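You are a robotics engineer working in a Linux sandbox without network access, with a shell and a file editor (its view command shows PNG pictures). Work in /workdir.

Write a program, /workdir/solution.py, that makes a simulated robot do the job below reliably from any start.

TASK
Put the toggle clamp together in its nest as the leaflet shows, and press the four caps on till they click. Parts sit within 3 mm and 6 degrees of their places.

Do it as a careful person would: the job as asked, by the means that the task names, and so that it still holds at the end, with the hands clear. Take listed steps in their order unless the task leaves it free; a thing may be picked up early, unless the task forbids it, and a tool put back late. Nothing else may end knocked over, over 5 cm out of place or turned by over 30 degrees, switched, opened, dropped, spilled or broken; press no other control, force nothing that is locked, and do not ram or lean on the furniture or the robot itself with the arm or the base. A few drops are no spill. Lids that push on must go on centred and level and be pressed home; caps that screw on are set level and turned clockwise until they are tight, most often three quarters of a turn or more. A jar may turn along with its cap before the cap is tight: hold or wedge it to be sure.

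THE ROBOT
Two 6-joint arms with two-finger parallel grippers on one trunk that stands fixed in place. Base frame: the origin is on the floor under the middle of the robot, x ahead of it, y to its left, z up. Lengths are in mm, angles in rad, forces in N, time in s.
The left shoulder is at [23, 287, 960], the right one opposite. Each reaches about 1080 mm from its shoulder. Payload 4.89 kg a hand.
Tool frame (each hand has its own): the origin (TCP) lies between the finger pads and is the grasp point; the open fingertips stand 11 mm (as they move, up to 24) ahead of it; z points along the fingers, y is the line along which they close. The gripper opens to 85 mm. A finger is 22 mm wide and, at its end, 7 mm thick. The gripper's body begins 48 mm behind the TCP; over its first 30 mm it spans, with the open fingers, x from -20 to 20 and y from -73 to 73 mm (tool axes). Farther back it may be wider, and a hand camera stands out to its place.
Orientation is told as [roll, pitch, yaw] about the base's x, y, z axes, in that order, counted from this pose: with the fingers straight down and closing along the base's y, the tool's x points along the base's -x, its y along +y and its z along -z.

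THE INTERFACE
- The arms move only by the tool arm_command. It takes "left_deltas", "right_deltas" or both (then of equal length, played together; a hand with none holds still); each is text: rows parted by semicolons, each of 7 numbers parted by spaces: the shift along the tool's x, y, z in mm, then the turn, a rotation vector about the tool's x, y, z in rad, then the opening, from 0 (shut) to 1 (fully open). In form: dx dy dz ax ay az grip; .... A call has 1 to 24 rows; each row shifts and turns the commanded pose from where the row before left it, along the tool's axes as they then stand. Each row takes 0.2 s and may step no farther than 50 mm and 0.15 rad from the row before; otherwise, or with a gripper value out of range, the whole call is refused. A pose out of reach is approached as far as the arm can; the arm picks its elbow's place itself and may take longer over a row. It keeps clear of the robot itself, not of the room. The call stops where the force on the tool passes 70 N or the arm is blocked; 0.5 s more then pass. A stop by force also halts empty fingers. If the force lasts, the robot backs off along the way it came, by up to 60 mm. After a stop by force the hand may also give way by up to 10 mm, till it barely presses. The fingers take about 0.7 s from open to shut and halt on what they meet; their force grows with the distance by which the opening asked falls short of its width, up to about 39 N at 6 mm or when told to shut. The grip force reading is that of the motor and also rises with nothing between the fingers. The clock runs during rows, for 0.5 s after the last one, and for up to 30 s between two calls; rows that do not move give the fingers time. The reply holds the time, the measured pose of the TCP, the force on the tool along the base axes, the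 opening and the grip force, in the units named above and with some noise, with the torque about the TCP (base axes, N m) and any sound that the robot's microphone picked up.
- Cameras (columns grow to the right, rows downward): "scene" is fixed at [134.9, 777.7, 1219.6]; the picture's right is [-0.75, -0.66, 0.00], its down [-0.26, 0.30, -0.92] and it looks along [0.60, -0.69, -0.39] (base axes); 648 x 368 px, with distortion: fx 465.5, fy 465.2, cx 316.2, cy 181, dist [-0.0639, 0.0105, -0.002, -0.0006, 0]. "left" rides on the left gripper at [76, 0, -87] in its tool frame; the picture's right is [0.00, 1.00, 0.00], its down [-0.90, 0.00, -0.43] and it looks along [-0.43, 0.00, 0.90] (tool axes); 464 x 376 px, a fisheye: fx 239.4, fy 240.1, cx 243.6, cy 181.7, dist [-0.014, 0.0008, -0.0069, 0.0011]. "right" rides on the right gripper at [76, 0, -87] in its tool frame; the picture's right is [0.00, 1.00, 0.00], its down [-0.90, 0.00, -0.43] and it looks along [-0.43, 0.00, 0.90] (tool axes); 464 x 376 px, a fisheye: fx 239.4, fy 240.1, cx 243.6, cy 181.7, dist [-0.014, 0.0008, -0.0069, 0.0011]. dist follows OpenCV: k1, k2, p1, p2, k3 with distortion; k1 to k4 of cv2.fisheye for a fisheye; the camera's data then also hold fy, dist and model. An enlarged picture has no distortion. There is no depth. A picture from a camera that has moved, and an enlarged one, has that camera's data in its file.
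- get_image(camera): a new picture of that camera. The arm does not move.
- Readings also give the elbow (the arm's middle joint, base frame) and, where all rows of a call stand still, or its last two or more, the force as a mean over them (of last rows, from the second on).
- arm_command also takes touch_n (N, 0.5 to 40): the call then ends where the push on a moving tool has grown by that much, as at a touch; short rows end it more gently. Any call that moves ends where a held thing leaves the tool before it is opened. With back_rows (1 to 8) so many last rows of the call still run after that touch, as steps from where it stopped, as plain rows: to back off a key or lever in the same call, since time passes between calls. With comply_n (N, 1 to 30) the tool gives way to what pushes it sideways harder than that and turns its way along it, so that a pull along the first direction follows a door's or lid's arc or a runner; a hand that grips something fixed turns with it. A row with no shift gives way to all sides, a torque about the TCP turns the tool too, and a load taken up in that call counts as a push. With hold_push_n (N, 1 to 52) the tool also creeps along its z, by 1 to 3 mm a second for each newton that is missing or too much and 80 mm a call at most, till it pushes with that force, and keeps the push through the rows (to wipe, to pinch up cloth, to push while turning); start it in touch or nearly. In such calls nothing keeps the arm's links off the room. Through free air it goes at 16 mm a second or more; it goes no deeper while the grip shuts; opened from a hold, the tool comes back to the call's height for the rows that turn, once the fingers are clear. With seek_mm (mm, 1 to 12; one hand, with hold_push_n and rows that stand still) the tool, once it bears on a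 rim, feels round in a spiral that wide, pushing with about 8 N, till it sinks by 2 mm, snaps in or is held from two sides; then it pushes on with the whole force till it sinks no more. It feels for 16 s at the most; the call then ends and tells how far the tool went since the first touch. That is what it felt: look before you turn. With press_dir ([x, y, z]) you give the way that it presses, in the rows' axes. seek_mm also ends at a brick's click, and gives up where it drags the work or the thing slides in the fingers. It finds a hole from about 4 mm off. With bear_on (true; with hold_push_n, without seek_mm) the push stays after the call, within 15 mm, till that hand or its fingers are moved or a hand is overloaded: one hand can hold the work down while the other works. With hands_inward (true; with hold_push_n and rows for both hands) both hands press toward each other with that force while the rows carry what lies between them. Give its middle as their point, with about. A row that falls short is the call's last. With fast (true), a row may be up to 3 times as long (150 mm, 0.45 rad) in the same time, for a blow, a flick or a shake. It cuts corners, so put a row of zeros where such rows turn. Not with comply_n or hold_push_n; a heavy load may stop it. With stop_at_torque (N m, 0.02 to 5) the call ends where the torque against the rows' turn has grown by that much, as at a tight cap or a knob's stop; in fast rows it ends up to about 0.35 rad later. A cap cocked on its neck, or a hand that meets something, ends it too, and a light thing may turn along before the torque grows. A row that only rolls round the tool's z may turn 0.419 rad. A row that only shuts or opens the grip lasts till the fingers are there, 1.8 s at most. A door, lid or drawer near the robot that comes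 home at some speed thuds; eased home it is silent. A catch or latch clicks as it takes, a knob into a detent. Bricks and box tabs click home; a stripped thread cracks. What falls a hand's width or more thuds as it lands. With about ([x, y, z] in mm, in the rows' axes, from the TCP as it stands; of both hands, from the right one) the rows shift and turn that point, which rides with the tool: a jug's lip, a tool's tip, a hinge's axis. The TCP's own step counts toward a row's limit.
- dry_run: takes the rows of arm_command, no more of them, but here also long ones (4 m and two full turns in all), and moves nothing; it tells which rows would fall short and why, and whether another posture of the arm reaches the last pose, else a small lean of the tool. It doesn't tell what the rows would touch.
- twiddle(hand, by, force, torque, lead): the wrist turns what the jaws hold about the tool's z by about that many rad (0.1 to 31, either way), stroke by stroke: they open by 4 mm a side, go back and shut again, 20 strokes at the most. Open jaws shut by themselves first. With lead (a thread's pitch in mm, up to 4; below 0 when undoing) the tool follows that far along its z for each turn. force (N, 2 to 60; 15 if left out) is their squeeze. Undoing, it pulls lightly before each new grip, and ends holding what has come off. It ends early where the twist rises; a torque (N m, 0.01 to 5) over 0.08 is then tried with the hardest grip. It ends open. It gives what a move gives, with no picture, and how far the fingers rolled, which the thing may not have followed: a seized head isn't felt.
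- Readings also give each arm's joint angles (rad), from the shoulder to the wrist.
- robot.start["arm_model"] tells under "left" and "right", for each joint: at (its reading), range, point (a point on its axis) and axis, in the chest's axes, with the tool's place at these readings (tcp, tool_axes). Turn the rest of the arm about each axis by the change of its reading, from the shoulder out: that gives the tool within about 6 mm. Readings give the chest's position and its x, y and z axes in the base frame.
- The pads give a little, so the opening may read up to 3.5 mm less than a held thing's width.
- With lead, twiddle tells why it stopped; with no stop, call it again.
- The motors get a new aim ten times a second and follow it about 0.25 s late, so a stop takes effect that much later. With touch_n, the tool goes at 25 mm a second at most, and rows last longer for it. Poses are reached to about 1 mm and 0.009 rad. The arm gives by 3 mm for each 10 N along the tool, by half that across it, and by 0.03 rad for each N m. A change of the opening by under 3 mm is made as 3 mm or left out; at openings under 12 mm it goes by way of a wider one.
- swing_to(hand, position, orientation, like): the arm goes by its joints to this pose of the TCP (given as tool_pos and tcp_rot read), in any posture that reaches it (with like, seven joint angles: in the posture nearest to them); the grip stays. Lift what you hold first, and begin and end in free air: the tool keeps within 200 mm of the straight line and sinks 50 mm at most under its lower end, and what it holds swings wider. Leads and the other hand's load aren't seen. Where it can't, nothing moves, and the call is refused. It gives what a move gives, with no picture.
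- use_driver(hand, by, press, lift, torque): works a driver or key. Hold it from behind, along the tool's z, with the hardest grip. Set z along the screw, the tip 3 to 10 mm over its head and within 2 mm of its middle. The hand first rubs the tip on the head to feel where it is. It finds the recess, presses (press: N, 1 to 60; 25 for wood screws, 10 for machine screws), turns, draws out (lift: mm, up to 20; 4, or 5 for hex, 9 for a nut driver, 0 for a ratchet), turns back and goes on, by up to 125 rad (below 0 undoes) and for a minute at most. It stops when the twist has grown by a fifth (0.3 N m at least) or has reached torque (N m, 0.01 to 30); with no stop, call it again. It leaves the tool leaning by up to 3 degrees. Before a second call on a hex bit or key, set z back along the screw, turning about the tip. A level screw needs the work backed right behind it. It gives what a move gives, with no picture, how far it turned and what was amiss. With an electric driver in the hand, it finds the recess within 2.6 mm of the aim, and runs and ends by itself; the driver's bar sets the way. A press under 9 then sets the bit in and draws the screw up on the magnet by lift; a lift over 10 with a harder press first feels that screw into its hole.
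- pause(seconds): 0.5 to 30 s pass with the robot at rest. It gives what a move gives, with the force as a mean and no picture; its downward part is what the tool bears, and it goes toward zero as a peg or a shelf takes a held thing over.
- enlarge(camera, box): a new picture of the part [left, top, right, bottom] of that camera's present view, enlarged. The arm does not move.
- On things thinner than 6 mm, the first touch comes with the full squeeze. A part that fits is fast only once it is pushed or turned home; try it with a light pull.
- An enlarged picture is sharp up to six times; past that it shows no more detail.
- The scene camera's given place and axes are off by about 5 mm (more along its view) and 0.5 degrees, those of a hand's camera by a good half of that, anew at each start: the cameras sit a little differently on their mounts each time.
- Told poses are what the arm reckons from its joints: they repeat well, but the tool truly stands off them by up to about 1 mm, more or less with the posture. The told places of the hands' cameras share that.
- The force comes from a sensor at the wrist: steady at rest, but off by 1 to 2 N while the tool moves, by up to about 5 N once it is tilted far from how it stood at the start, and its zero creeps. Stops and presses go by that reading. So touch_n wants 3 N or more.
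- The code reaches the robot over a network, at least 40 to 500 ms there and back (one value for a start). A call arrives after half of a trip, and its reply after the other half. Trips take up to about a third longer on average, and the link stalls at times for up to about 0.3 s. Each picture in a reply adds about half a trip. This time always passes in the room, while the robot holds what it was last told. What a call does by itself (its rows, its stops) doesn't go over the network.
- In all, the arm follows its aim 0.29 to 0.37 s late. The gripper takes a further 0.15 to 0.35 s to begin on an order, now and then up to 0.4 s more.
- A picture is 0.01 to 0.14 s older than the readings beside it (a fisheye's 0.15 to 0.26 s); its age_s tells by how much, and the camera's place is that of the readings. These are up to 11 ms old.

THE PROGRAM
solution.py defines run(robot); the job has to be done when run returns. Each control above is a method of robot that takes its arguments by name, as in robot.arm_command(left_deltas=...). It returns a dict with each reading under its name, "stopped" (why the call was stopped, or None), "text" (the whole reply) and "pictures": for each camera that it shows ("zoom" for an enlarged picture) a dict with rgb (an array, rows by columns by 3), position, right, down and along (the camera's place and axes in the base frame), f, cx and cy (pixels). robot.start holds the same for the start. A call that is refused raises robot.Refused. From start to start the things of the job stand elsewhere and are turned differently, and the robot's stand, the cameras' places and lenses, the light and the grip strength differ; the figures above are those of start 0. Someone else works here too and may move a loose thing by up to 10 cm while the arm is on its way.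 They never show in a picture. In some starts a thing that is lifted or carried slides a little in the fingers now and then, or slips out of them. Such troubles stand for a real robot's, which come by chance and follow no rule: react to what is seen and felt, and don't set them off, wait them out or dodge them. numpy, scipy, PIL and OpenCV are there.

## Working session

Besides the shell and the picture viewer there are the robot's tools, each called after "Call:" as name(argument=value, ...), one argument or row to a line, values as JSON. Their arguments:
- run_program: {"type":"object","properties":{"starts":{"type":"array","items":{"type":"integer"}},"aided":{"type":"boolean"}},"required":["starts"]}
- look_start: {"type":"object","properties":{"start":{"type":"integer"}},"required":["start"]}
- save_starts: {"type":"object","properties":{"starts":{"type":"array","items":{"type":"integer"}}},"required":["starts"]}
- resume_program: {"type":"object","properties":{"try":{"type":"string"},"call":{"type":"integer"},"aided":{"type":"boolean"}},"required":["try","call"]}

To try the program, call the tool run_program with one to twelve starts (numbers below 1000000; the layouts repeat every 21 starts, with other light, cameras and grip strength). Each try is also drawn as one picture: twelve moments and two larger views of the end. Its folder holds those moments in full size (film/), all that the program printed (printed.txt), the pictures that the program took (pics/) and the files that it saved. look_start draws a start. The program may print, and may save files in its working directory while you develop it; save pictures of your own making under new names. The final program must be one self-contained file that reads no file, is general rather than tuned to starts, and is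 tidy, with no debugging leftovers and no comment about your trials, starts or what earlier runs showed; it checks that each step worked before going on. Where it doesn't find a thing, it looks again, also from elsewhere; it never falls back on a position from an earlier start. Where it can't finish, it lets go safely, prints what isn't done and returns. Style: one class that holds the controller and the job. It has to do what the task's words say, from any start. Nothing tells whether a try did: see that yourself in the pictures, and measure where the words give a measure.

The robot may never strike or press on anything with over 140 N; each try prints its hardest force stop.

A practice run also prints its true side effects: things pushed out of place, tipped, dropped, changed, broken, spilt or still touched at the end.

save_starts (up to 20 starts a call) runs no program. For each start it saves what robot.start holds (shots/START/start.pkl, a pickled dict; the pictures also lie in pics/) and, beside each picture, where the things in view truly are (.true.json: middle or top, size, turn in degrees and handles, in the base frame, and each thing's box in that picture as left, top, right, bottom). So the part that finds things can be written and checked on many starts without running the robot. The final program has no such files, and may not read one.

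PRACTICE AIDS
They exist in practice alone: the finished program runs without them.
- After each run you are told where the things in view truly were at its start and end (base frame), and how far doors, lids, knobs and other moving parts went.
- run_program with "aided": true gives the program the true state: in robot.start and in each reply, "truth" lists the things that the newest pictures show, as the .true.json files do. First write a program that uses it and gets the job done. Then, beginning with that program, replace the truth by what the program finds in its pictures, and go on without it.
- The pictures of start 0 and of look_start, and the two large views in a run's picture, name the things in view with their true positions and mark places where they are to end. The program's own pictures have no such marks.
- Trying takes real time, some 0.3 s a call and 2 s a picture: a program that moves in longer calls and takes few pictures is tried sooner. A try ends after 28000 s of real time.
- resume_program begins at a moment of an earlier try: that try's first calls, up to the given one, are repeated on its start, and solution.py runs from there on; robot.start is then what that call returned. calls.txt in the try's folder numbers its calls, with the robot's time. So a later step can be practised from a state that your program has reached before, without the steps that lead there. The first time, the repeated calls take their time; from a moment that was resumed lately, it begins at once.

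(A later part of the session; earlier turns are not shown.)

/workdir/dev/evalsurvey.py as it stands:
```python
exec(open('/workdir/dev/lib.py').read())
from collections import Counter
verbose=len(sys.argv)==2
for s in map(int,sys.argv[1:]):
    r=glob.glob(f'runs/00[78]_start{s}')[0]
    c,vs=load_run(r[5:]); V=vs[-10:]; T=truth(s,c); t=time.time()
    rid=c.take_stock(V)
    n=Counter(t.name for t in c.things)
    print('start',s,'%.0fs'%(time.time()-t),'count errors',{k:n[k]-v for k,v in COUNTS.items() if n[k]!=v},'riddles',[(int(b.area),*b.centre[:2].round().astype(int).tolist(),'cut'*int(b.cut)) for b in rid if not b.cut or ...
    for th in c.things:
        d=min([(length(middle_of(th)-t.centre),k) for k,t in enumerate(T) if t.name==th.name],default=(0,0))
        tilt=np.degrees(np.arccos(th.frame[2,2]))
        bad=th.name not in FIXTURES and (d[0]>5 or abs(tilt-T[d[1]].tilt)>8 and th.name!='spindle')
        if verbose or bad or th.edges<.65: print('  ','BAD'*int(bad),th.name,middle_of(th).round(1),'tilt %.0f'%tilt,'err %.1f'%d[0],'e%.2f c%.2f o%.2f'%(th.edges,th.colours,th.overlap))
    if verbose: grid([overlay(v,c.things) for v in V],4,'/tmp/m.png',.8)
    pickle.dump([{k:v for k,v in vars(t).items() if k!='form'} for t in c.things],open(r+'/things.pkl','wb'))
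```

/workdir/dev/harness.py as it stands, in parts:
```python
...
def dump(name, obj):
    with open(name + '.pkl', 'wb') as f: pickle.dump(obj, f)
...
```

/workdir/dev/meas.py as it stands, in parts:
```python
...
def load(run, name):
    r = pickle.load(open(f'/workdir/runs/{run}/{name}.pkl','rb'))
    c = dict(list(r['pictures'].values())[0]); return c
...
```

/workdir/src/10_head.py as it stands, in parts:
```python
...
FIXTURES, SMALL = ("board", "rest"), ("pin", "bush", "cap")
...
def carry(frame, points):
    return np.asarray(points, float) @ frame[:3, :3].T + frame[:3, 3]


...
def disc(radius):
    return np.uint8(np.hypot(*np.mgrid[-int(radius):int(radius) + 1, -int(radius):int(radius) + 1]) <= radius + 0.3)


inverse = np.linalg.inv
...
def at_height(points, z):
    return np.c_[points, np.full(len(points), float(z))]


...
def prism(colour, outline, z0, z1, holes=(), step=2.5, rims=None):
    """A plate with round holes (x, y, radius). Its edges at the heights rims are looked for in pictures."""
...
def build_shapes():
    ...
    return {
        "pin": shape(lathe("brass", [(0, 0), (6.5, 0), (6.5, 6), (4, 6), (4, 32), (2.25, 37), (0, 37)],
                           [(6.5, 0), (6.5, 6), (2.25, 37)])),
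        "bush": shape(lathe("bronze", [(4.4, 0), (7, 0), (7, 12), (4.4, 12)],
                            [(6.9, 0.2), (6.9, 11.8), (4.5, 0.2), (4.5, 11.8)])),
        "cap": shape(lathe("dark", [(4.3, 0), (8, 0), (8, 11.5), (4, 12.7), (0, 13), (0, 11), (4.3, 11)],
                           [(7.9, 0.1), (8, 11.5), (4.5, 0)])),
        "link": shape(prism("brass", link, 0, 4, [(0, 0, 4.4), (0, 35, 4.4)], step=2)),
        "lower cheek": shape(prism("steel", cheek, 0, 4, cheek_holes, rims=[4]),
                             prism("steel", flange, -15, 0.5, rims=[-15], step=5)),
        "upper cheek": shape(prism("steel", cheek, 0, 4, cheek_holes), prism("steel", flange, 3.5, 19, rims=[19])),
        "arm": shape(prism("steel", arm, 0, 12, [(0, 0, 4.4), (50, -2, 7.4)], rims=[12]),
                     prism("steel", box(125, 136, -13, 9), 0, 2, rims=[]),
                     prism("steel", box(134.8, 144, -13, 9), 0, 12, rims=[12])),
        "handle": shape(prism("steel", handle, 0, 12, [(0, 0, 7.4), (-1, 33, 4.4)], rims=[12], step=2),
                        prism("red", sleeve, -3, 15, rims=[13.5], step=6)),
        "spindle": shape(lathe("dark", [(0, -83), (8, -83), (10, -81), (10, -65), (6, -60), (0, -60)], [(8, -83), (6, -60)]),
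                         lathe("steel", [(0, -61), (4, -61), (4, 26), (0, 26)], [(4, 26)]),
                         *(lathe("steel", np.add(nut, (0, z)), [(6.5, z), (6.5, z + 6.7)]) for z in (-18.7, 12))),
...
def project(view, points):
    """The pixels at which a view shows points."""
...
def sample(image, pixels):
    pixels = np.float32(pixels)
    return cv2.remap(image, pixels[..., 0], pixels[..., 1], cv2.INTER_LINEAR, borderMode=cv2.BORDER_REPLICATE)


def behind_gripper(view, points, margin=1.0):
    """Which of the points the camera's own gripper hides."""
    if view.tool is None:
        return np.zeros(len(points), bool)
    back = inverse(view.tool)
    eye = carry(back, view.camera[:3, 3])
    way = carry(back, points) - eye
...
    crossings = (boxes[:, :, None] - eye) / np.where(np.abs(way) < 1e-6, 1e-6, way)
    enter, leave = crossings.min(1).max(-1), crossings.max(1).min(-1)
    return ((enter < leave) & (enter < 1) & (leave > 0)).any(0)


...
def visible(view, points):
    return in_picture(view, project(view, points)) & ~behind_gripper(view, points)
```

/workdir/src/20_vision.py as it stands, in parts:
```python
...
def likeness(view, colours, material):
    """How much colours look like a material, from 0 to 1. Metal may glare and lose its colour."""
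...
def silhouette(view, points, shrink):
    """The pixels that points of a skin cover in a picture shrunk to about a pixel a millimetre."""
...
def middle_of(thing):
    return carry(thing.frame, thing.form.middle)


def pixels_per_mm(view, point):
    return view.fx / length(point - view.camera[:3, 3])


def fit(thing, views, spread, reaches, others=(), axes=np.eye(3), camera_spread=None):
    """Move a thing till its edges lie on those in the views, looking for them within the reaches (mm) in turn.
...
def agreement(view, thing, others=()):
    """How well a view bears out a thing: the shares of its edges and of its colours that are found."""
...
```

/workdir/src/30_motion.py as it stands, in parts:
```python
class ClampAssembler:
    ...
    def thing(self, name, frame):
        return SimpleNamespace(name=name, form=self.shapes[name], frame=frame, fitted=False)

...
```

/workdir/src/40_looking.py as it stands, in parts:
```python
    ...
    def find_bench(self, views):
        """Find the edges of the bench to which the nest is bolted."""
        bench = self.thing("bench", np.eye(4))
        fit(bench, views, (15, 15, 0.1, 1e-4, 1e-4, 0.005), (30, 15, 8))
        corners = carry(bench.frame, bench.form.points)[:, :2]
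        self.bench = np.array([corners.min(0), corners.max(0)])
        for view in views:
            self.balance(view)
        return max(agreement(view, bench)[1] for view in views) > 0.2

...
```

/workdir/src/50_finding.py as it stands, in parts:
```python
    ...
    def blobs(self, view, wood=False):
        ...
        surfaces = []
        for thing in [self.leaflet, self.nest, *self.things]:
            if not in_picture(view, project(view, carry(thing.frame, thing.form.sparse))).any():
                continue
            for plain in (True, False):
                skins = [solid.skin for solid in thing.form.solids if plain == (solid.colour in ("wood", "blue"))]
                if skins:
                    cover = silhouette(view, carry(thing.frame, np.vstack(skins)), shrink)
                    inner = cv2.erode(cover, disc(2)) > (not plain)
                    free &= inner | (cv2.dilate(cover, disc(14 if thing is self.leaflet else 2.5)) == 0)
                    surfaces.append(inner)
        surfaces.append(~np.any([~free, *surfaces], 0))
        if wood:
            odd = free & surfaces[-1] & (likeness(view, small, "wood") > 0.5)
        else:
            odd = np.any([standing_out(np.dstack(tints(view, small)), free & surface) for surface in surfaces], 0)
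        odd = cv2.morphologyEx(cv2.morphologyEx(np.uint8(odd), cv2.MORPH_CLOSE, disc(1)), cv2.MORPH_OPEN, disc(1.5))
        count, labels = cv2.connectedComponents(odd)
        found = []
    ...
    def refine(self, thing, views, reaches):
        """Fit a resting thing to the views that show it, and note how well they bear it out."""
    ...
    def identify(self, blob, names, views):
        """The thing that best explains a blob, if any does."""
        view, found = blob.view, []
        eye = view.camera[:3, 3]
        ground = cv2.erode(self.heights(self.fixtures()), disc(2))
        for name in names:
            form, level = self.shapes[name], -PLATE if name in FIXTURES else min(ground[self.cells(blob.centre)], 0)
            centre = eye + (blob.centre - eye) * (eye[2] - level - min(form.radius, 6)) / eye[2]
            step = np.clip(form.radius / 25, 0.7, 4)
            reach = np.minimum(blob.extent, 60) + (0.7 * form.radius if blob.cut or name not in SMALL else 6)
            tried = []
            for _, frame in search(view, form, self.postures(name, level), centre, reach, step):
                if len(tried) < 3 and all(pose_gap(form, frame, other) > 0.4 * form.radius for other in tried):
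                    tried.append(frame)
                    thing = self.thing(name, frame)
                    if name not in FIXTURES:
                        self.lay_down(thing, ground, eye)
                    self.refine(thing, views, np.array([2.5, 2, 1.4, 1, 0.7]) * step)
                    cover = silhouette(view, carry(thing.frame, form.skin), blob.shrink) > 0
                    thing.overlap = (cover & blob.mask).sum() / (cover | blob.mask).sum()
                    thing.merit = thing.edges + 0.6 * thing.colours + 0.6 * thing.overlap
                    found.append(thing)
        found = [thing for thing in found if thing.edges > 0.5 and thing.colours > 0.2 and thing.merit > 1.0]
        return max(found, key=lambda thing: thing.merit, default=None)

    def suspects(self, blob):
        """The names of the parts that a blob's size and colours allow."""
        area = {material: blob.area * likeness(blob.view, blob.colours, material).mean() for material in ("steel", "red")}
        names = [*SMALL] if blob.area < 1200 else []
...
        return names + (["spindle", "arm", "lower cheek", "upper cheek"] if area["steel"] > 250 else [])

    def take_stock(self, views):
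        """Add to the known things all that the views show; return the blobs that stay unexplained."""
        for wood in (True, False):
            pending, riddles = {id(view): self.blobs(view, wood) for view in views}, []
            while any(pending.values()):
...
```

View /tmp/m.png

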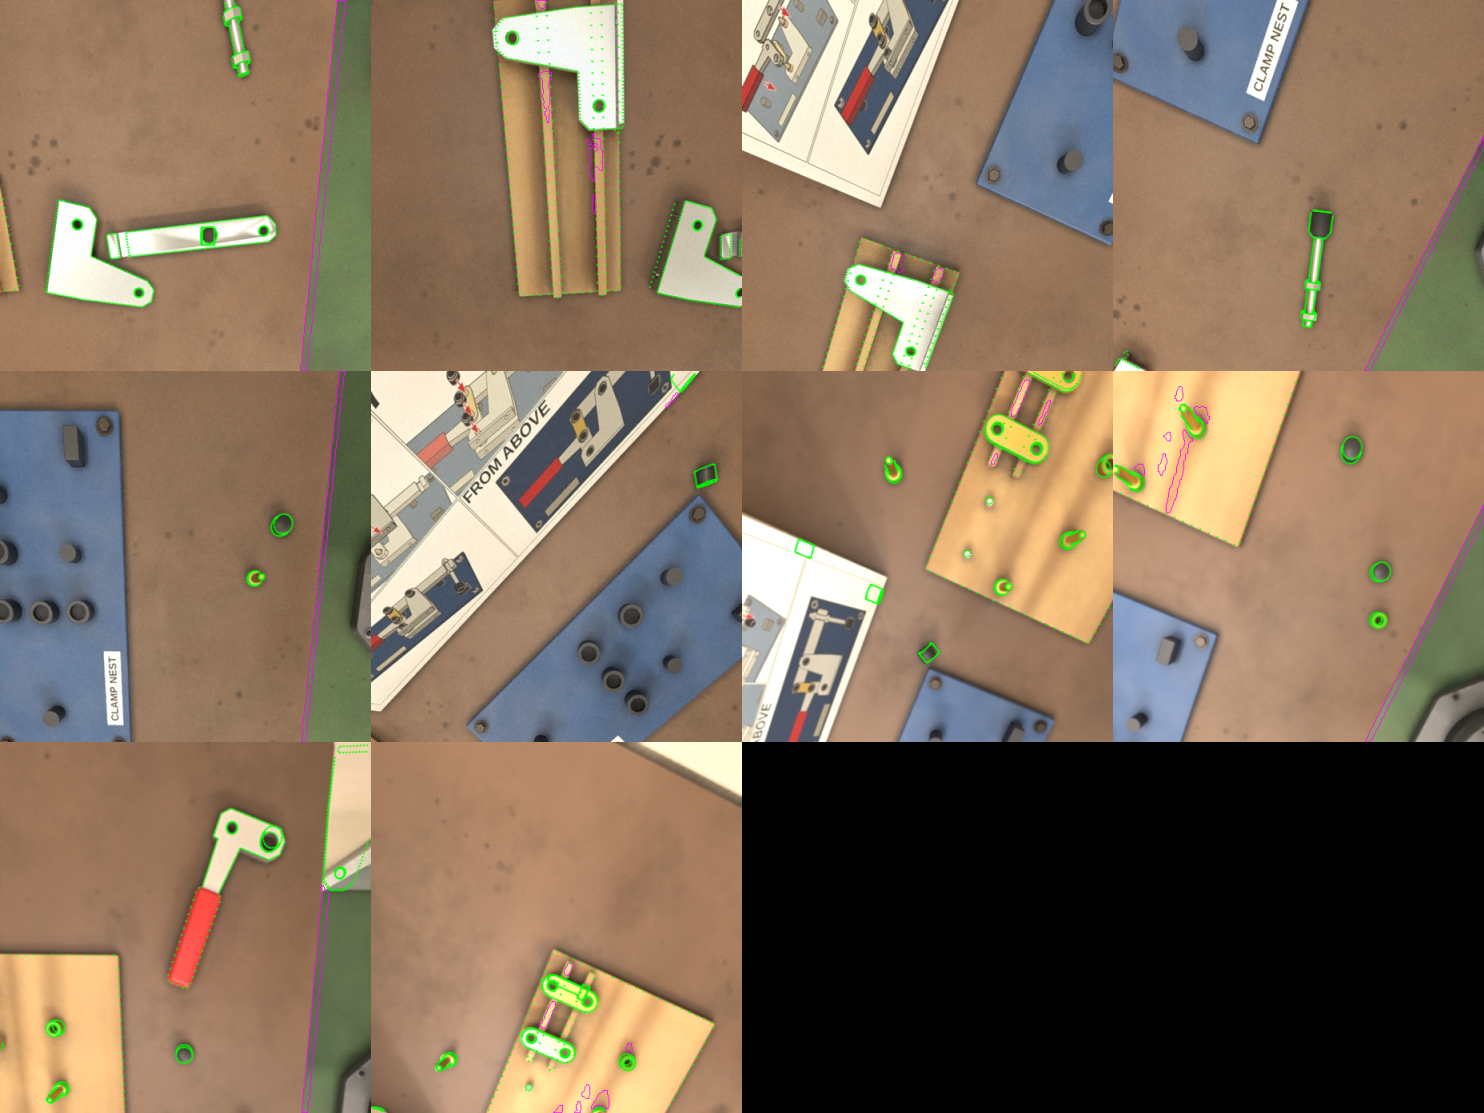

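```bash
cd /workdir && python - <<'E'
s=open('/workdir/src/10_head.py').read()
s=s.replace('''    if view.tool is None:
        return np.zeros(len(points), bool)
    back = inverse(view.tool)
    eye = carry(back, view.camera[:3, 3])
    way = carry(back, points) - eye
''','''    hidden = np.zeros(len(points), bool)
    if view.tool is None:
        return hidden
    back = inverse(view.tool)
    eye = carry(back, view.camera[:3, 3])
    way = carry(back, points) - eye
    near = way[:, 0] < -0.5 * way[:, 2]
    way = way[near]
''').replace('''    return ((enter < leave) & (enter < 1) & (leave > 0)).any(0)''','''    hidden[near] = ((enter < leave) & (enter < 1) & (leave > 0)).any(0)
    return hidden''')
s=s.replace('prism("steel", cheek, 0, 4, cheek_holes), prism("steel", flange, 3.5, 19, rims=[19])','prism("steel", cheek, 0, 4, cheek_holes, rims=[4]),\n                             prism("steel", flange, 3.5, 19, rims=[19], step=4)')
open('/workdir/src/10_head.py','w').write(s)

s=open('/workdir/src/40_looking.py').read()
s=s.replace('''        corners = carry(bench.frame, bench.form.points)[:, :2]
        self.bench = np.array([corners.min(0), corners.max(0)])
''','''        self.bench = np.array([bench.form.points.min(0), bench.form.points.max(0)])[:, :2] + bench.frame[:2, 3]
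''')
open('/workdir/src/40_looking.py','w').write(s)

s=open('/workdir/src/50_finding.py').read()
s=s.replace('''                    inner = cv2.erode(cover, disc(2)) > (not plain)
                    free &= inner | (cv2.dilate(cover, disc(14 if thing is self.leaflet else 2.5)) == 0)
''','''                    cv2.fillPoly(cover, cv2.findContours(cover, cv2.RETR_EXTERNAL, cv2.CHAIN_APPROX_SIMPLE)[0], 1)
                    inner = cv2.erode(cover, disc(2)) > (not plain)
                    free &= inner | (cv2.dilate(cover, disc(6 if thing is self.leaflet else 2.5)) == 0)
''')
s=s.replace('''        found = [thing for thing in found if thing.edges > 0.5 and thing.colours > 0.2 and thing.merit > 1.0]
        return max(found, key=lambda thing: thing.merit, default=None)
''','''        found = [thing for thing in found if thing.edges > 0.55 and thing.overlap > 0.25 and thing.merit > 1.25]
        best = max(found, key=lambda thing: thing.merit, default=None)
        if best is not None and "cheek" in best.name:
            self.tell_cheek(best, views)
        return best

    def tell_cheek(self, cheek, views):
        """Name a cheek by whether a flange shows above its plate."""
        crest = carry(cheek.frame, at_height(np.mgrid[-16:67, -18:-15].reshape(2, -1).T, 19))
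        plate, votes = carry(cheek.frame, self.shapes["lower cheek"].skin), []
        for view in views:
            shrink = min(1.0, 1.1 / pixels_per_mm(view, middle_of(cheek)))
            pixels = project(view, crest)[None]
            beyond = visible(view, crest) & (sample(cv2.dilate(silhouette(view, plate, shrink), disc(1)), pixels * shrink)[0] == 0)
            votes += list(likeness(view, sample(view.smooth, pixels)[0], "steel")[beyond])
        name = "upper cheek" if (np.mean(votes) > 0.5 if len(votes) > 10 else cheek.frame[2, 2] > 0.998) else "lower cheek"
        if name != cheek.name:
            cheek.name, cheek.form = name, self.shapes[name]
            self.refine(cheek, views, (4, 3, 2, 1.5, 1))
''')
s=s.replace('''        area = {material: blob.area * likeness(blob.view, blob.colours, material).mean() for material in ("steel", "red")}
        names = [*SMALL] if blob.area < 1200 else []
        names += ["link"] * int(blob.area > 150 and area["steel"] < 0.6 * blob.area) + ["handle"] * int(area["red"] > 200)
        return names + (["spindle", "arm", "lower cheek", "upper cheek"] if area["steel"] > 250 else [])
''','''        area = {material: blob.area * likeness(blob.view, blob.colours, material).mean()
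                for material in ("steel", "red", "brass", "bronze", "dark")}
        small = blob.area < 1200
        allowed = {"pin": small and area["brass"] > 15, "bush": small and area["bronze"] + area["dark"] > 15,
                   "cap": small and area["dark"] > 30, "link": area["brass"] + area["steel"] * small > 120,
                   "handle": area["red"] > 200, "spindle": area["steel"] > 200, "arm": area["steel"] > 500,
                   "lower cheek": area["steel"] > 900}
        return [name for name in allowed if allowed[name]]
''')
open('/workdir/src/50_finding.py','w').write(s)
s=open('/workdir/dev/evalsurvey.py').read()
s=s.replace("    rid=c.take_stock(V)","""    c.leaflet.frame=c.base['right']@inverse(c.base['scene'])@c.leaflet.frame
    c.find_bench(V); fit(c.leaflet,V,(10,10,1,.02,.02,.05),(14,8,4,2))
    if not verbose: print(c.bench.ravel().round(),[round(float(agreement(v,c.leaflet)[0]),2) for v in V if agreement(v,c.leaflet)[0]],end=' ')
    st=pickle.load(open(r+'/final.pkl','rb')); st['bench']=c.bench; st['leaflet']=c.leaflet.frame; st['base']['scene']=c.base['right']; pickle.dump(st,open(r+'/final.pkl','wb'))
    rid=c.take_stock(V)""")
s=s.replace("[(int(b.area),*b.centre[:2].round().astype(int).tolist(),'cut'*int(b.cut)) for b in rid if not b.cut or b.area>300]","len(rid),[(int(b.area),*b.centre[:2].round().astype(int).tolist()) for b in rid if b.area>300]")
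open('/workdir/dev/evalsurvey.py','w').write(s)
E
export OMP_NUM_THREADS=1 OPENBLAS_NUM_THREADS=1; (python dev/evalsurvey.py 0 1 2 4 5 6 9 10 > /tmp/a.txt 2>&1 &  python dev/evalsurvey.py 12 14 15 16 17 18 19 > /tmp/b.txt 2>&1; wait); cat /tmp/a.txt /tmp/b.txt
```

```text
[-584. -218.  616.  482.] [0.72, 0.72, 0.24] start 0 27s count errors {} riddles 25 [(437, -342, 96), (369, -293, 139), (1078, 161, 169), (660, 275, 36)]
   BAD cap [173.5 106.5  -0.1] tilt 90 err 266.1 e0.80 c0.87 o0.85
[-583. -220.  617.  480.] [0.67, 0.71, 0.86] start 1 33s count errors {} riddles 30 [(809, -336, 58), (635, -231, 89), (1463, 73, 216), (343, -394, 73), (667, 141, 209), (609, -97, 232), (514, 211, 290)]
    link [338.7  90.   11.3] tilt 0 err 2.3 e0.58 c0.75 o0.65
   BAD cap [459.5  18.8  -1.5] tilt 0 err 273.6 e0.76 c0.85 o0.85
[-584. -219.  616.  481.] [1.0, 1.0, 0.52] start 2 23s count errors {'upper cheek': -1, 'lower cheek': 1} riddles 12 [(708, -333, 70), (510, -266, 114), (1258, -361, 68)]
   BAD lower cheek [-260.6  100.6   10.5] tilt 1 err 117.6 e0.73 c0.85 o0.81
   BAD cap [192.6 136.7  -1.6] tilt 0 err 130.2 e0.93 c0.92 o0.86
[-583. -221.  617.  479.] [0.94, 0.78, 0.7, 0.31] start 4 31s count errors {} riddles 21 [(797, 124, 159), (1393, -415, 65), (586, -382, 28), (1177, -230, 194), (423, -384, 31), (331, -331, 83)]
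   BAD cap [ 131.4 -130.2   -1.5] tilt 0 err 55.9 e0.75 c0.82 o0.78
[-584. -219.  616.  481.] [0.46, 0.96, 1.0, 1.0] start 5 26s count errors {'upper cheek': -1, 'lower cheek': 1} riddles 24 [(866, -331, 79), (424, -249, 118), (1248, -371, 79), (445, -382, 121), (326, 400, 100)]
   BAD lower cheek [-244.2  103.    14.9] tilt 11 err 223.9 e0.71 c0.81 o0.81
   BAD cap [ -9.8 158.1  -1.4] tilt 0 err 241.1 e0.99 c0.85 o0.85
[-590. -218.  610.  482.] [0.56, 1.0, 0.79] start 6 25s count errors {} riddles 19 [(1002, -360, 66), (623, -282, 118), (1210, -365, 63)]
   BAD lower cheek [-403.7  183.2   -9.6] tilt 8 err 6.4 e0.91 c0.90 o0.90
   BAD bush [ 17.2 191.8  -2. ] tilt 0 err 112.7 e0.94 c0.35 o0.85
[-584. -220.  616.  480.] [0.73, 0.55, 0.3] start 9 32s count errors {} riddles 27 [(435, -250, 81), (349, -263, 83), (348, -320, 58), (985, 119, 247), (390, -194, 67), (847, 141, 249), (360, 366, 108), (363, -245, 231)]
    board [329.7  49.5   1. ] tilt 0 err 0.0 e0.57 c0.91 o0.98
   BAD link [346.  103.9   2.6] tilt 2 err 11.3 e0.69 c0.82 o0.74
   BAD link [399.5 103.9   3.5] tilt 1 err 10.3 e0.76 c0.85 o0.65
   BAD cap [300.8   1.9  15.9] tilt 0 err 8.8 e0.70 c0.65 o0.81
   BAD cap [16.1 40.8  6.5] tilt 0 err 129.6 e0.88 c0.91 o0.81
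[-591. -220.  609.  480.] [0.79, 0.74, 0.41] start 10 38s count errors {'upper cheek': -1, 'lower cheek': 1} riddles 21 [(745, -227, 110), (579, 194, 204), (1531, -328, 72)]
   BAD lower cheek [-227.5   94.4   16.1] tilt 9 err 131.6 e0.69 c0.82 o0.74
   BAD cap [202.8 -47.8  -1.4] tilt 0 err 74.6 e0.98 c0.92 o0.85
[-590. -220.  610.  480.] [0.82, 0.65, 0.6, 0.21] start 12 32s count errors {} riddles 21 [(6293, -127, 304), (913, 218, 233), (1892, -350, 88), (1350, -341, 46), (791, -342, 49), (715, -247, 98), (611, -333, 47)]
   BAD cap [ 53.4 -82.2  -1.4] tilt 180 err 127.1 e0.80 c0.92 o0.74
[-590. -219.  610.  481.] [0.55, 1.0, 1.0] start 14 25s count errors {} riddles 20 [(484, -204, 144), (427, -260, 119), (394, -320, 78), (376, -203, 109), (335, -205, 69), (1077, -212, 67), (712, -404, 83), (373, -197, 74)]
   BAD lower cheek [-425.7  151.7   -9.3] tilt 7 err 6.5 e1.00 c0.98 o0.53
   BAD cap [319.8 247.   -1.5] tilt 0 err 196.0 e0.87 c0.93 o0.81
[-585. -219.  615.  481.] [1.0, 0.72, 0.43, 0.22] start 15 29s count errors {} riddles 18 [(3986, -98, 299), (570, 255, 203), (321, -283, 117), (859, -392, 77), (551, 282, 205)]
    spindle [-283.3 -159.1    1.2] tilt 92 err 0.5 e0.62 c0.73 o0.92
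   BAD pin [63.8 80.4 18.5] tilt 0 err 141.0 e0.73 c0.69 o0.62
   BAD bush [17.2 63.4  5.9] tilt 0 err 45.8 e0.86 c0.51 o0.75
[-584. -220.  616.  480.] [0.96, 0.9, 0.49] start 16 22s count errors {} riddles 27 [(616, -191, 113), (463, -250, 114), (314, -382, 136), (541, -195, 67), (386, -337, 78), (326, 422, 113)]
   BAD cap [ 16.5 137.1  -1.5] tilt 0 err 141.1 e1.00 c0.94 o0.91
[-590. -219.  610.  481.] [0.62, 1.0, 0.91] start 17 27s count errors {} riddles 15 [(1951, -407, 56), (574, -246, 56), (524, -247, 77), (443, 293, 148)]
    spindle [-292.4 -130.8   -0.6] tilt 93 err 1.6 e0.63 c0.70 o0.89
   BAD cap [314.3 -13.1   6.8] tilt 0 err 211.6 e0.92 c0.55 o0.83
[-583. -221.  617.  479.] [0.97, 0.98, 0.71] start 18 27s count errors {} riddles 14 [(679, -398, 33), (644, -334, 83), (2431, -167, 275), (1151, -409, 72), (603, -374, 33), (502, -374, 37)]
    upper cheek [-296.4   77.    29.8] tilt 6 err 4.8 e0.56 c0.85 o0.72
   BAD lower cheek [-471.5   24.2   10. ] tilt 3 err 4.0 e0.65 c0.81 o0.63
   BAD cap [190.3  15.5  -1.4] tilt 180 err 162.0 e0.91 c0.93 o0.83
[-584. -220.  616.  480.] [0.47, 0.94, 0.7, 0.57] start 19 25s count errors {'upper cheek': -1, 'lower cheek': 1} riddles 13 [(370, -257, 46), (328, -297, 95), (859, -392, 76)]
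   BAD lower cheek [-295.8   83.    16.4] tilt 9 err 127.5 e0.67 c0.78 o0.82
    spindle [-210.  -112.2    1. ] tilt 92 err 1.7 e0.56 c0.71 o0.90
   BAD bush [163.4 129.4  -1.9] tilt 0 err 317.5 e0.96 c0.70 o0.86
```

```bash
cd /workdir; ls; ls dev src runs; wc -l src/*.py dev/*.py; cat src/10_head.py
```

```text
__pycache__
dev
pics
runs
shots
solution.py
src
start0
dev:
base.py
build.sh
calL.npy
calR.npy
collect.py
evalsurvey.py
ex1.py
harness.py
lib.py
lst.py
meas.py
mont.py

runs:
002_start1
003_start0
004_start0
005_start0
006_start0
007_start1
007_start14
007_start5
008_start0
008_start10
008_start12
008_start15
008_start16
008_start17
008_start18
008_start19
008_start2
008_start4
008_start6
008_start9

src:
10_head.py
20_vision.py
30_motion.py
40_looking.py
50_finding.py
90_run.py
  335 src/10_head.py
  263 src/20_vision.py
  121 src/30_motion.py
  167 src/40_looking.py
  166 src/50_finding.py
    4 src/90_run.py
   91 dev/base.py
   13 dev/collect.py
   20 dev/evalsurvey.py
   36 dev/ex1.py
   36 dev/harness.py
   62 dev/lib.py
   14 dev/lst.py
   61 dev/meas.py
   14 dev/mont.py
 1403 total
"""Assemble the toggle clamp in its nest, in the order of the leaflet.

Lengths are in mm, angles in rad and poses are 4 x 4 matrices. The nest's frame has its origin on the
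plate under socket A, x along the plate toward the spindle's block, y away from the label and z up.
"""
from itertools import product
from types import SimpleNamespace

import cv2
import numpy as np
from scipy.optimize import least_squares
from scipy.spatial.transform import Rotation

HANDS = ("right", "left")
UP = np.array([0.0, 0.0, 1.0])
FINGERS_DOWN = np.diag([-1.0, 1.0, -1.0])
FULL_GAP = 85.0
NOMINAL_BENCH_HEIGHT = 740.0
BENCH_BROWN = np.array([144.0, 109.0, 86.0])
WALL_GAP = 10.0  # between the bench and the walls
LEAFLET_SLOPE = np.radians(61)
PLATE = 8.0  # thickness of the nest's plate and of the parts board
SOCKETS = {"A": (0.0, 0.0), "B": (-1.0, 33.0), "C": (0.0, 68.0), "D": (50.0, 66.0)}
SOCKET_FLOOR, PIN_TIP = 14.0, 51.0
COUNTS = {"board": 1, "rest": 1, "handle": 1, "upper cheek": 1, "lower cheek": 1, "arm": 1, "spindle": 1,
          "link": 2, "pin": 4, "bush": 2, "cap": 4}
FIXTURES, SMALL = ("board", "rest"), ("pin", "bush", "cap")
TILTS = {"pin": (0, 95.5), "bush": (0, 90), "cap": (0, 90, 180), "lower cheek": (-9,), "spindle": (92,)}  # at rest, degrees
CRUISE = 72.0  # no part reaches this height, so hands travel above it

ARM_BASE = {"left": np.array([60.0, 420.0, 960.0]), "right": np.array([60.0, -420.0, 960.0])}
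WRIST_OFFSET = {"left": -134.0, "right": 134.0}
UPPER_ARM, FOREARM, WRIST_LINK, WRIST_TO_TCP = 425.0, 392.0, 100.0, 242.0
ARM_RADIUS = 62.0
TUCKED = (-0.2, 1.9, 0.0, 0.0)  # shoulder, elbow, pitch and bank of an arm that is drawn back


# ---------------------------------------------------------------- poses

def turn(x=0.0, y=0.0, z=0.0):
    """The rotation matrix of a rotation vector."""
    return cv2.Rodrigues(np.array([x, y, z], float))[0]


def angles(rotation):
    """The rotation vector of a rotation matrix."""
    return Rotation.from_matrix(rotation).as_rotvec()


def pose(place=(0, 0, 0), rotation=np.eye(3)):
    result = np.eye(4)
    result[:3, :3], result[:3, 3] = rotation, place
    return result


def shifted(poses, by):
    result = np.array(poses)
    result[..., :3, 3] += by
    return result


def carry(frame, points):
    return np.asarray(points, float) @ frame[:3, :3].T + frame[:3, 3]


def carry_all(frames, points):
    return points @ frames[:, :3, :3].transpose(0, 2, 1) + frames[:, None, :3, 3]


def unit(vectors):
    return vectors / np.maximum(np.linalg.norm(vectors, axis=-1, keepdims=True), 1e-9)


def ramp(values, low, high):
    return np.clip((values - low) / (high - low), 0, 1)


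def circle(count):
    return np.arange(count) * 2 * np.pi / count


def disc(radius):
    return np.uint8(np.hypot(*np.mgrid[-int(radius):int(radius) + 1, -int(radius):int(radius) + 1]) <= radius + 0.3)


inverse = np.linalg.inv
length = np.linalg.norm


# ---------------------------------------------------------------- shapes

def trace(corners, step, closed=True):
    """Evenly spread points along a polygon, and its direction at each."""
    corners = np.asarray(corners, float)
    points, ways = [], []
    for a, b in zip(corners if closed else corners[:-1], np.roll(corners, -1, 0)):
        count = max(1, round(length(b - a) / step))
        points.append(a + (np.arange(count)[:, None] + 0.5) / count * (b - a))
        ways.append(np.tile(unit(b - a), (count, 1)))
    return np.vstack(points), np.vstack(ways)


def ring(radius, centre=(0, 0), count=24):
    return np.add(centre, radius * np.c_[np.cos(circle(count)), np.sin(circle(count))])


def box(x0, x1, y0, y1):
    return [(x0, y0), (x1, y0), (x1, y1), (x0, y1)]


def at_height(points, z):
    return np.c_[points, np.full(len(points), float(z))]


def stencil(outlines):
    """A test for points that lie clearly within the first outline and outside the others."""
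    low, high = np.min(outlines[0], 0) - 1, np.max(outlines[0], 0) + 1
    scale = min(8.0, 900 / max(high - low))
    mask = np.zeros(np.ceil((high - low) * scale).astype(int)[::-1], np.uint8)
    for index, outline in enumerate(outlines):
        cv2.fillPoly(mask, [np.int32((np.array(outline) - low) * scale * 16)], int(index == 0), shift=4)
    mask = cv2.erode(mask, np.ones((5, 5), np.uint8)).astype(bool)

    def within(x, y):
        column = np.clip((x - low[0]) * scale + 0.5, 0, mask.shape[1] - 1).astype(int)
        return mask[np.clip((y - low[1]) * scale + 0.5, 0, mask.shape[0] - 1).astype(int), column]
    return within


def prism(colour, outline, z0, z1, holes=(), step=2.5, rims=None):
    """A plate with round holes (x, y, radius). Its edges at the heights rims are looked for in pictures."""
    loops = [np.array(outline, float)] + [ring(r, (x, y)) for x, y, r in holes]
    within = stencil(loops)
    low, high = loops[0].min(0), loops[0].max(0)
    grain = max(0.7, max(high - low) / 450)
    x, y = np.meshgrid(np.arange(low[0], high[0], grain), np.arange(low[1], high[1], grain))
    face = np.c_[x.ravel(), y.ravel()][within(x, y).ravel()]
    wall = np.vstack([trace(loop, grain)[0] for loop in loops])
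    skin = [at_height(face, z0), at_height(face, z1)] + [at_height(wall, z) for z in np.arange(z0, z1 + 0.1, 0.8)]
    edges = [(at_height(p, z), at_height(way, 0)) for p, way in (trace(loop, step) for loop in loops)
             for z in ((z0, z1) if rims is None else rims)]
    return SimpleNamespace(colour=colour, skin=np.vstack(skin), edges=edges, flanks=[],
                           holds=lambda p: within(p[..., 0], p[..., 1]) & (p[..., 2] > z0 + 0.2) & (p[..., 2] < z1 - 0.2))


def lathe(colour, profile, rims, centre=(0, 0)):
    """A turned body: its profile (radius, z) runs up the outside; the rims are looked for in pictures."""
    profile = np.array(profile, float)
    within = stencil([profile if profile[:, 0].min() > 0 else np.where(profile == 0, (-2, 0), profile)])
    skin = [at_height(ring(r, centre, int(9 * r) + 1), z) for r, z in trace(profile, 0.7)[0] if r > 0]
    edges = []
    for r, z in rims:
        points, ways = trace(ring(r, centre, max(12, round(4 * r))), np.inf)
        edges.append((at_height(centre + r * unit(points - centre), z), at_height(ways, 0)))
    flanks = [trace((a, b), 1.5, False) for a, b in zip(profile, profile[1:]) if b[1] - a[1] > 2.5 and a[0] > 0]
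    return SimpleNamespace(colour=colour, skin=np.vstack(skin), edges=edges, flanks=flanks, centre=np.array(centre),
                           holds=lambda p: within(np.hypot(p[..., 0] - centre[0], p[..., 1] - centre[1]), p[..., 2]))


def thinned(points, step):
    return points[np.unique(np.round(points / step) @ (1, 4096, 4096 ** 2), return_index=True)[1]]


def shape(*solids):
    skin = np.vstack([solid.skin for solid in solids])
    middle = (skin.min(0) + skin.max(0)) / 2
    edges = [edge for solid in solids for edge in solid.edges]
    return SimpleNamespace(solids=solids, skin=skin, middle=middle, radius=length(skin - middle, axis=1).max(),
                           sparse=thinned(skin, 3),
                           points=np.vstack([e[0] for e in edges]), ways=np.vstack([e[1] for e in edges]))


def post(radius, top, centre):
    return lathe("dark", [(0, 0), (radius, 0), (radius, top), (0, top)], [(radius, top)], centre)


def build_shapes():
    """The parts and fixtures, each in its own frame. A flat part's origin lies under one of its holes."""
    cheek = [(-17, -19), (67, -19), (67, 16), (63.2, 72), (56.2, 79.5), (44, 79.5), (37, 72), (25, 16), (-9, 16), (-17, 8)]
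    cheek_holes = [(0, 0, 4.4), (50, 66, 4.4)]
    flange = box(-17, 67, -19, -15)
    link = [(9.5 * np.cos(a), 9.5 * np.sin(a) + (35 if k < 9 else 0))
            for k, a in enumerate(np.r_[np.linspace(0, np.pi, 9), np.linspace(np.pi, 2 * np.pi, 9)])]
    arm = [(-11, -5), (-4, -13), (126, -13), (126, 9), (-4, 10), (-11, 5)]
    handle = [(-12, -5), (-5.5, -12), (5, -12), (12, -5), (11.5, 39), (5.5, 45), (-12, 45), (-12, 41), (-50.5, 40.5),
              (-50.5, 25.5), (-12, 21)]
    sleeve = [(-135, 25), (-132, 22), (-53.5, 22), (-50.5, 25), (-50.5, 41), (-53.5, 44), (-132, 44), (-135, 41)]
    socket = [(0, 0), (10.4, 0), (10.4, 20), (6.9, 20), (6.9, SOCKET_FLOOR), (0, SOCKET_FLOOR)]
    nut = [(4, 0), (7, 0), (7, 6.7), (4, 6.7)]
    return {
        "pin": shape(lathe("brass", [(0, 0), (6.5, 0), (6.5, 6), (4, 6), (4, 32), (2.25, 37), (0, 37)],
                           [(6.5, 0), (6.5, 6), (2.25, 37)])),
        "bush": shape(lathe("bronze", [(4.4, 0), (7, 0), (7, 12), (4.4, 12)],
                            [(6.9, 0.2), (6.9, 11.8), (4.5, 0.2), (4.5, 11.8)])),
        "cap": shape(lathe("dark", [(4.3, 0), (8, 0), (8, 11.5), (4, 12.7), (0, 13), (0, 11), (4.3, 11)],
                           [(7.9, 0.1), (8, 11.5), (4.5, 0)])),
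        "link": shape(prism("brass", link, 0, 4, [(0, 0, 4.4), (0, 35, 4.4)], step=2)),
        "lower cheek": shape(prism("steel", cheek, 0, 4, cheek_holes, rims=[4]),
                             prism("steel", flange, -15, 0.5, rims=[-15], step=5)),
        "upper cheek": shape(prism("steel", cheek, 0, 4, cheek_holes, rims=[4]),
                             prism("steel", flange, 3.5, 19, rims=[19], step=4)),
        "arm": shape(prism("steel", arm, 0, 12, [(0, 0, 4.4), (50, -2, 7.4)], rims=[12]),
                     prism("steel", box(125, 136, -13, 9), 0, 2, rims=[]),
                     prism("steel", box(134.8, 144, -13, 9), 0, 12, rims=[12])),
        "handle": shape(prism("steel", handle, 0, 12, [(0, 0, 7.4), (-1, 33, 4.4)], rims=[12], step=2),
                        prism("red", sleeve, -3, 15, rims=[13.5], step=6)),
        "spindle": shape(lathe("dark", [(0, -83), (8, -83), (10, -81), (10, -65), (6, -60), (0, -60)], [(8, -83), (6, -60)]),
                         lathe("steel", [(0, -61), (4, -61), (4, 26), (0, 26)], [(4, 26)]),
                         *(lathe("steel", np.add(nut, (0, z)), [(6.5, z), (6.5, z + 6.7)]) for z in (-18.7, 12))),
        "nest": shape(prism("blue", box(-145, 159.5, -40, 100), -PLATE, 0, rims=[-0.3], step=8),
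                      *(lathe("dark", socket, [(10.37, 20), (6.9, 20)], centre) for centre in SOCKETS.values()),
                      post(7, 20.4, (49.2, 5.1)), post(7, 24.3, (97.4, 66.1)), post(8, 20.8, (-100, 33.4)),
                      prism("dark", box(118.3, 141.9, -9.7, 2.3), 0, 19.8, rims=[19.8]),
                      prism("steel", box(-114, -36, -34, -16), -1, 0.2, rims=[]),
                      *(prism("dark", ring(7, centre), 0, 6, rims=[]) for centre in product((-133, 149), (-28, 88.5)))),
        "board": shape(prism("wood", box(-100, 100, -85, 85), 0, PLATE, rims=[PLATE], step=8),
                       *(prism("wood", box(-4, 96, y - 3, y + 3), 0, 18, rims=[18], step=8) for y in (44, 66)),
                       *(prism("steel", ring(3, (x, 56), 8), 0, 18, rims=[18]) for x in (-74, -29))),
        "rest": shape(prism("wood", box(-120, 120, -50, 50), 0, 4, rims=[4], step=8),
                      *(prism("wood", box(-120, 120, y - 4, y + 4), 0, 24, rims=[24], step=8) for y in (-30, 12))),
        "bench": shape(prism("bench", box(-590, 610, -220, 480), -PLATE - 3, -PLATE, rims=[-PLATE], step=20)),
        "leaflet": shape(prism("steel", box(-220, 220, 0, 305), -3, 0, rims=[0], step=8)),
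    }


def fingertip(gap):
    """How far the fingertips stand ahead of the TCP at an opening."""
    return np.sqrt(57.15 ** 2 - (gap / 2 - 5.8) ** 2) - 32.55


def gripper_boxes(gap):
    """The gripper as boxes [[low corner], [high corner]] in the tool's frame."""
    tip, inner = fingertip(gap), gap / 2
    finger = np.array([[(-11, inner, tip - 37.5), (11, inner + 7, tip)],
                       [(-7.5, inner + 6, tip - 42), (7.5, inner + 13.5, tip - 6)],
                       [(-19.5, inner, tip - 65), (19.5, inner + 16, tip - 38)],
                       [(-14, inner + 14, tip - 70), (14, inner + 34, tip - 44)]])
    body = [[(-20, -42, -100), (20, 42, -48)], [(-14, -73, -95), (14, 73, -52)], [(-38, -38, -215), (38, 38, -100)],
            [(-57, -17, -122), (-28, 17, -82)], [(38, -6, -127), (70, 6, -103)], [(65, -15, -118), (98, 15, -83)]]
    return np.concatenate([finger, np.sort(finger * (1, -1, 1), axis=1), body])


def box_skin(corners, step):
    axes = [np.linspace(a, b, int(np.ceil((b - a) / step)) + 1) for a, b in zip(*corners)]
    points = np.stack(np.meshgrid(*axes), -1).reshape(-1, 3)
    return points[((points == corners[0]) | (points == corners[1])).any(1)]


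def outline_from(form, eye):
    """The edges and flanks of a shape, seen from eye (in the shape's frame): points and directions."""
    points, ways = [form.points], [form.ways]
    for solid in form.solids:
        for spots, slopes in solid.flanks:
            off = eye[:2] - solid.centre
            cosine = (spots[:, 0] + slopes[:, 0] / slopes[:, 1] * (eye[2] - spots[:, 1])) / max(length(off), 1e-6)
            seen = np.abs(cosine) < 0.9
            for side in (-1, 1):
                azimuth = np.arctan2(off[1], off[0]) + side * np.arccos(cosine[seen])
                out = np.c_[np.cos(azimuth), np.sin(azimuth)]
                points.append(np.c_[solid.centre + out * spots[seen, :1], spots[seen, 1]])
                ways.append(np.c_[out * slopes[seen, :1], slopes[seen, 1]])
    return np.vstack(points), np.vstack(ways)


def pose_gap(form, first, second):
    """How far a shape's points lie apart at two poses, at the most."""
    return length(carry(first, form.sparse) - carry(second, form.sparse), axis=1).max()


def hidden_by(form, frame, points, eye):
    """Which of the points a shape at the pose frame hides from eye."""
    back = inverse(frame)
    points, eye = carry(back, points), carry(back, eye)
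    steps = np.r_[0.7, 1.3, np.arange(2, 16), np.arange(16, 75, 2.5)]
    rays = points[:, None] + steps[:, None] * unit(eye - points)[:, None]
    return np.any([solid.holds(rays).any(1) for solid in form.solids], 0)


# ---------------------------------------------------------------- pictures

def camera_pose(picture):
    axes = Rotation.from_matrix(np.c_[picture["right"], picture["down"], picture["along"]])
    return pose(picture["position"], axes.as_matrix())


def project(view, points):
    """The pixels at which a view shows points."""
    x, y, z = np.moveaxis((points - view.camera[:3, 3]) @ view.camera[:3, :3], -1, 0)
    if view.model == "fisheye":
        r = np.hypot(x, y) + 1e-9
        angle = np.minimum(np.arctan2(r, z), 1.4)
        scale = angle * np.polyval(np.r_[view.dist[::-1], 1], angle ** 2) / r
        x, y = x * scale, y * scale
    else:
        x, y = x / np.maximum(z, 1), y / np.maximum(z, 1)
        if view.model == "radial":
            k1, k2, p1, p2, k3 = view.dist
            r2 = np.minimum(x * x + y * y, 2)
            scale = 1 + r2 * (k1 + r2 * (k2 + r2 * k3))
            x, y = x * scale + 2 * p1 * x * y + p2 * (r2 + 2 * x * x), y * scale + p1 * (r2 + 2 * y * y) + 2 * p2 * x * y
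    return np.stack([view.cx + view.fx * x, view.cy + view.fy * y], -1)


def sample(image, pixels):
    pixels = np.float32(pixels)
    return cv2.remap(image, pixels[..., 0], pixels[..., 1], cv2.INTER_LINEAR, borderMode=cv2.BORDER_REPLICATE)


def behind_gripper(view, points, margin=1.0):
    """Which of the points the camera's own gripper hides."""
    hidden = np.zeros(len(points), bool)
    if view.tool is None:
        return hidden
    back = inverse(view.tool)
    eye = carry(back, view.camera[:3, 3])
    way = carry(back, points) - eye
    near = way[:, 0] < -0.5 * way[:, 2]
    way = way[near]
    boxes = gripper_boxes(view.gap)[:10] + margin * np.array([(-1, -0.7, -1), (1, 0.7, 1)])
    crossings = (boxes[:, :, None] - eye) / np.where(np.abs(way) < 1e-6, 1e-6, way)
    enter, leave = crossings.min(1).max(-1), crossings.max(1).min(-1)
    hidden[near] = ((enter < leave) & (enter < 1) & (leave > 0)).any(0)
    return hidden


def in_picture(view, pixels):
    height, width = view.rgb.shape[:2]
    inside = (pixels > 2).all(-1) & (pixels[..., 0] < width - 3) & (pixels[..., 1] < height - 3)
    if view.model == "fisheye":
        inside &= length(pixels - (view.cx, view.cy), axis=-1) < 0.98 * view.fx
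    return inside


def visible(view, points):
    return in_picture(view, project(view, points)) & ~behind_gripper(view, points)
```

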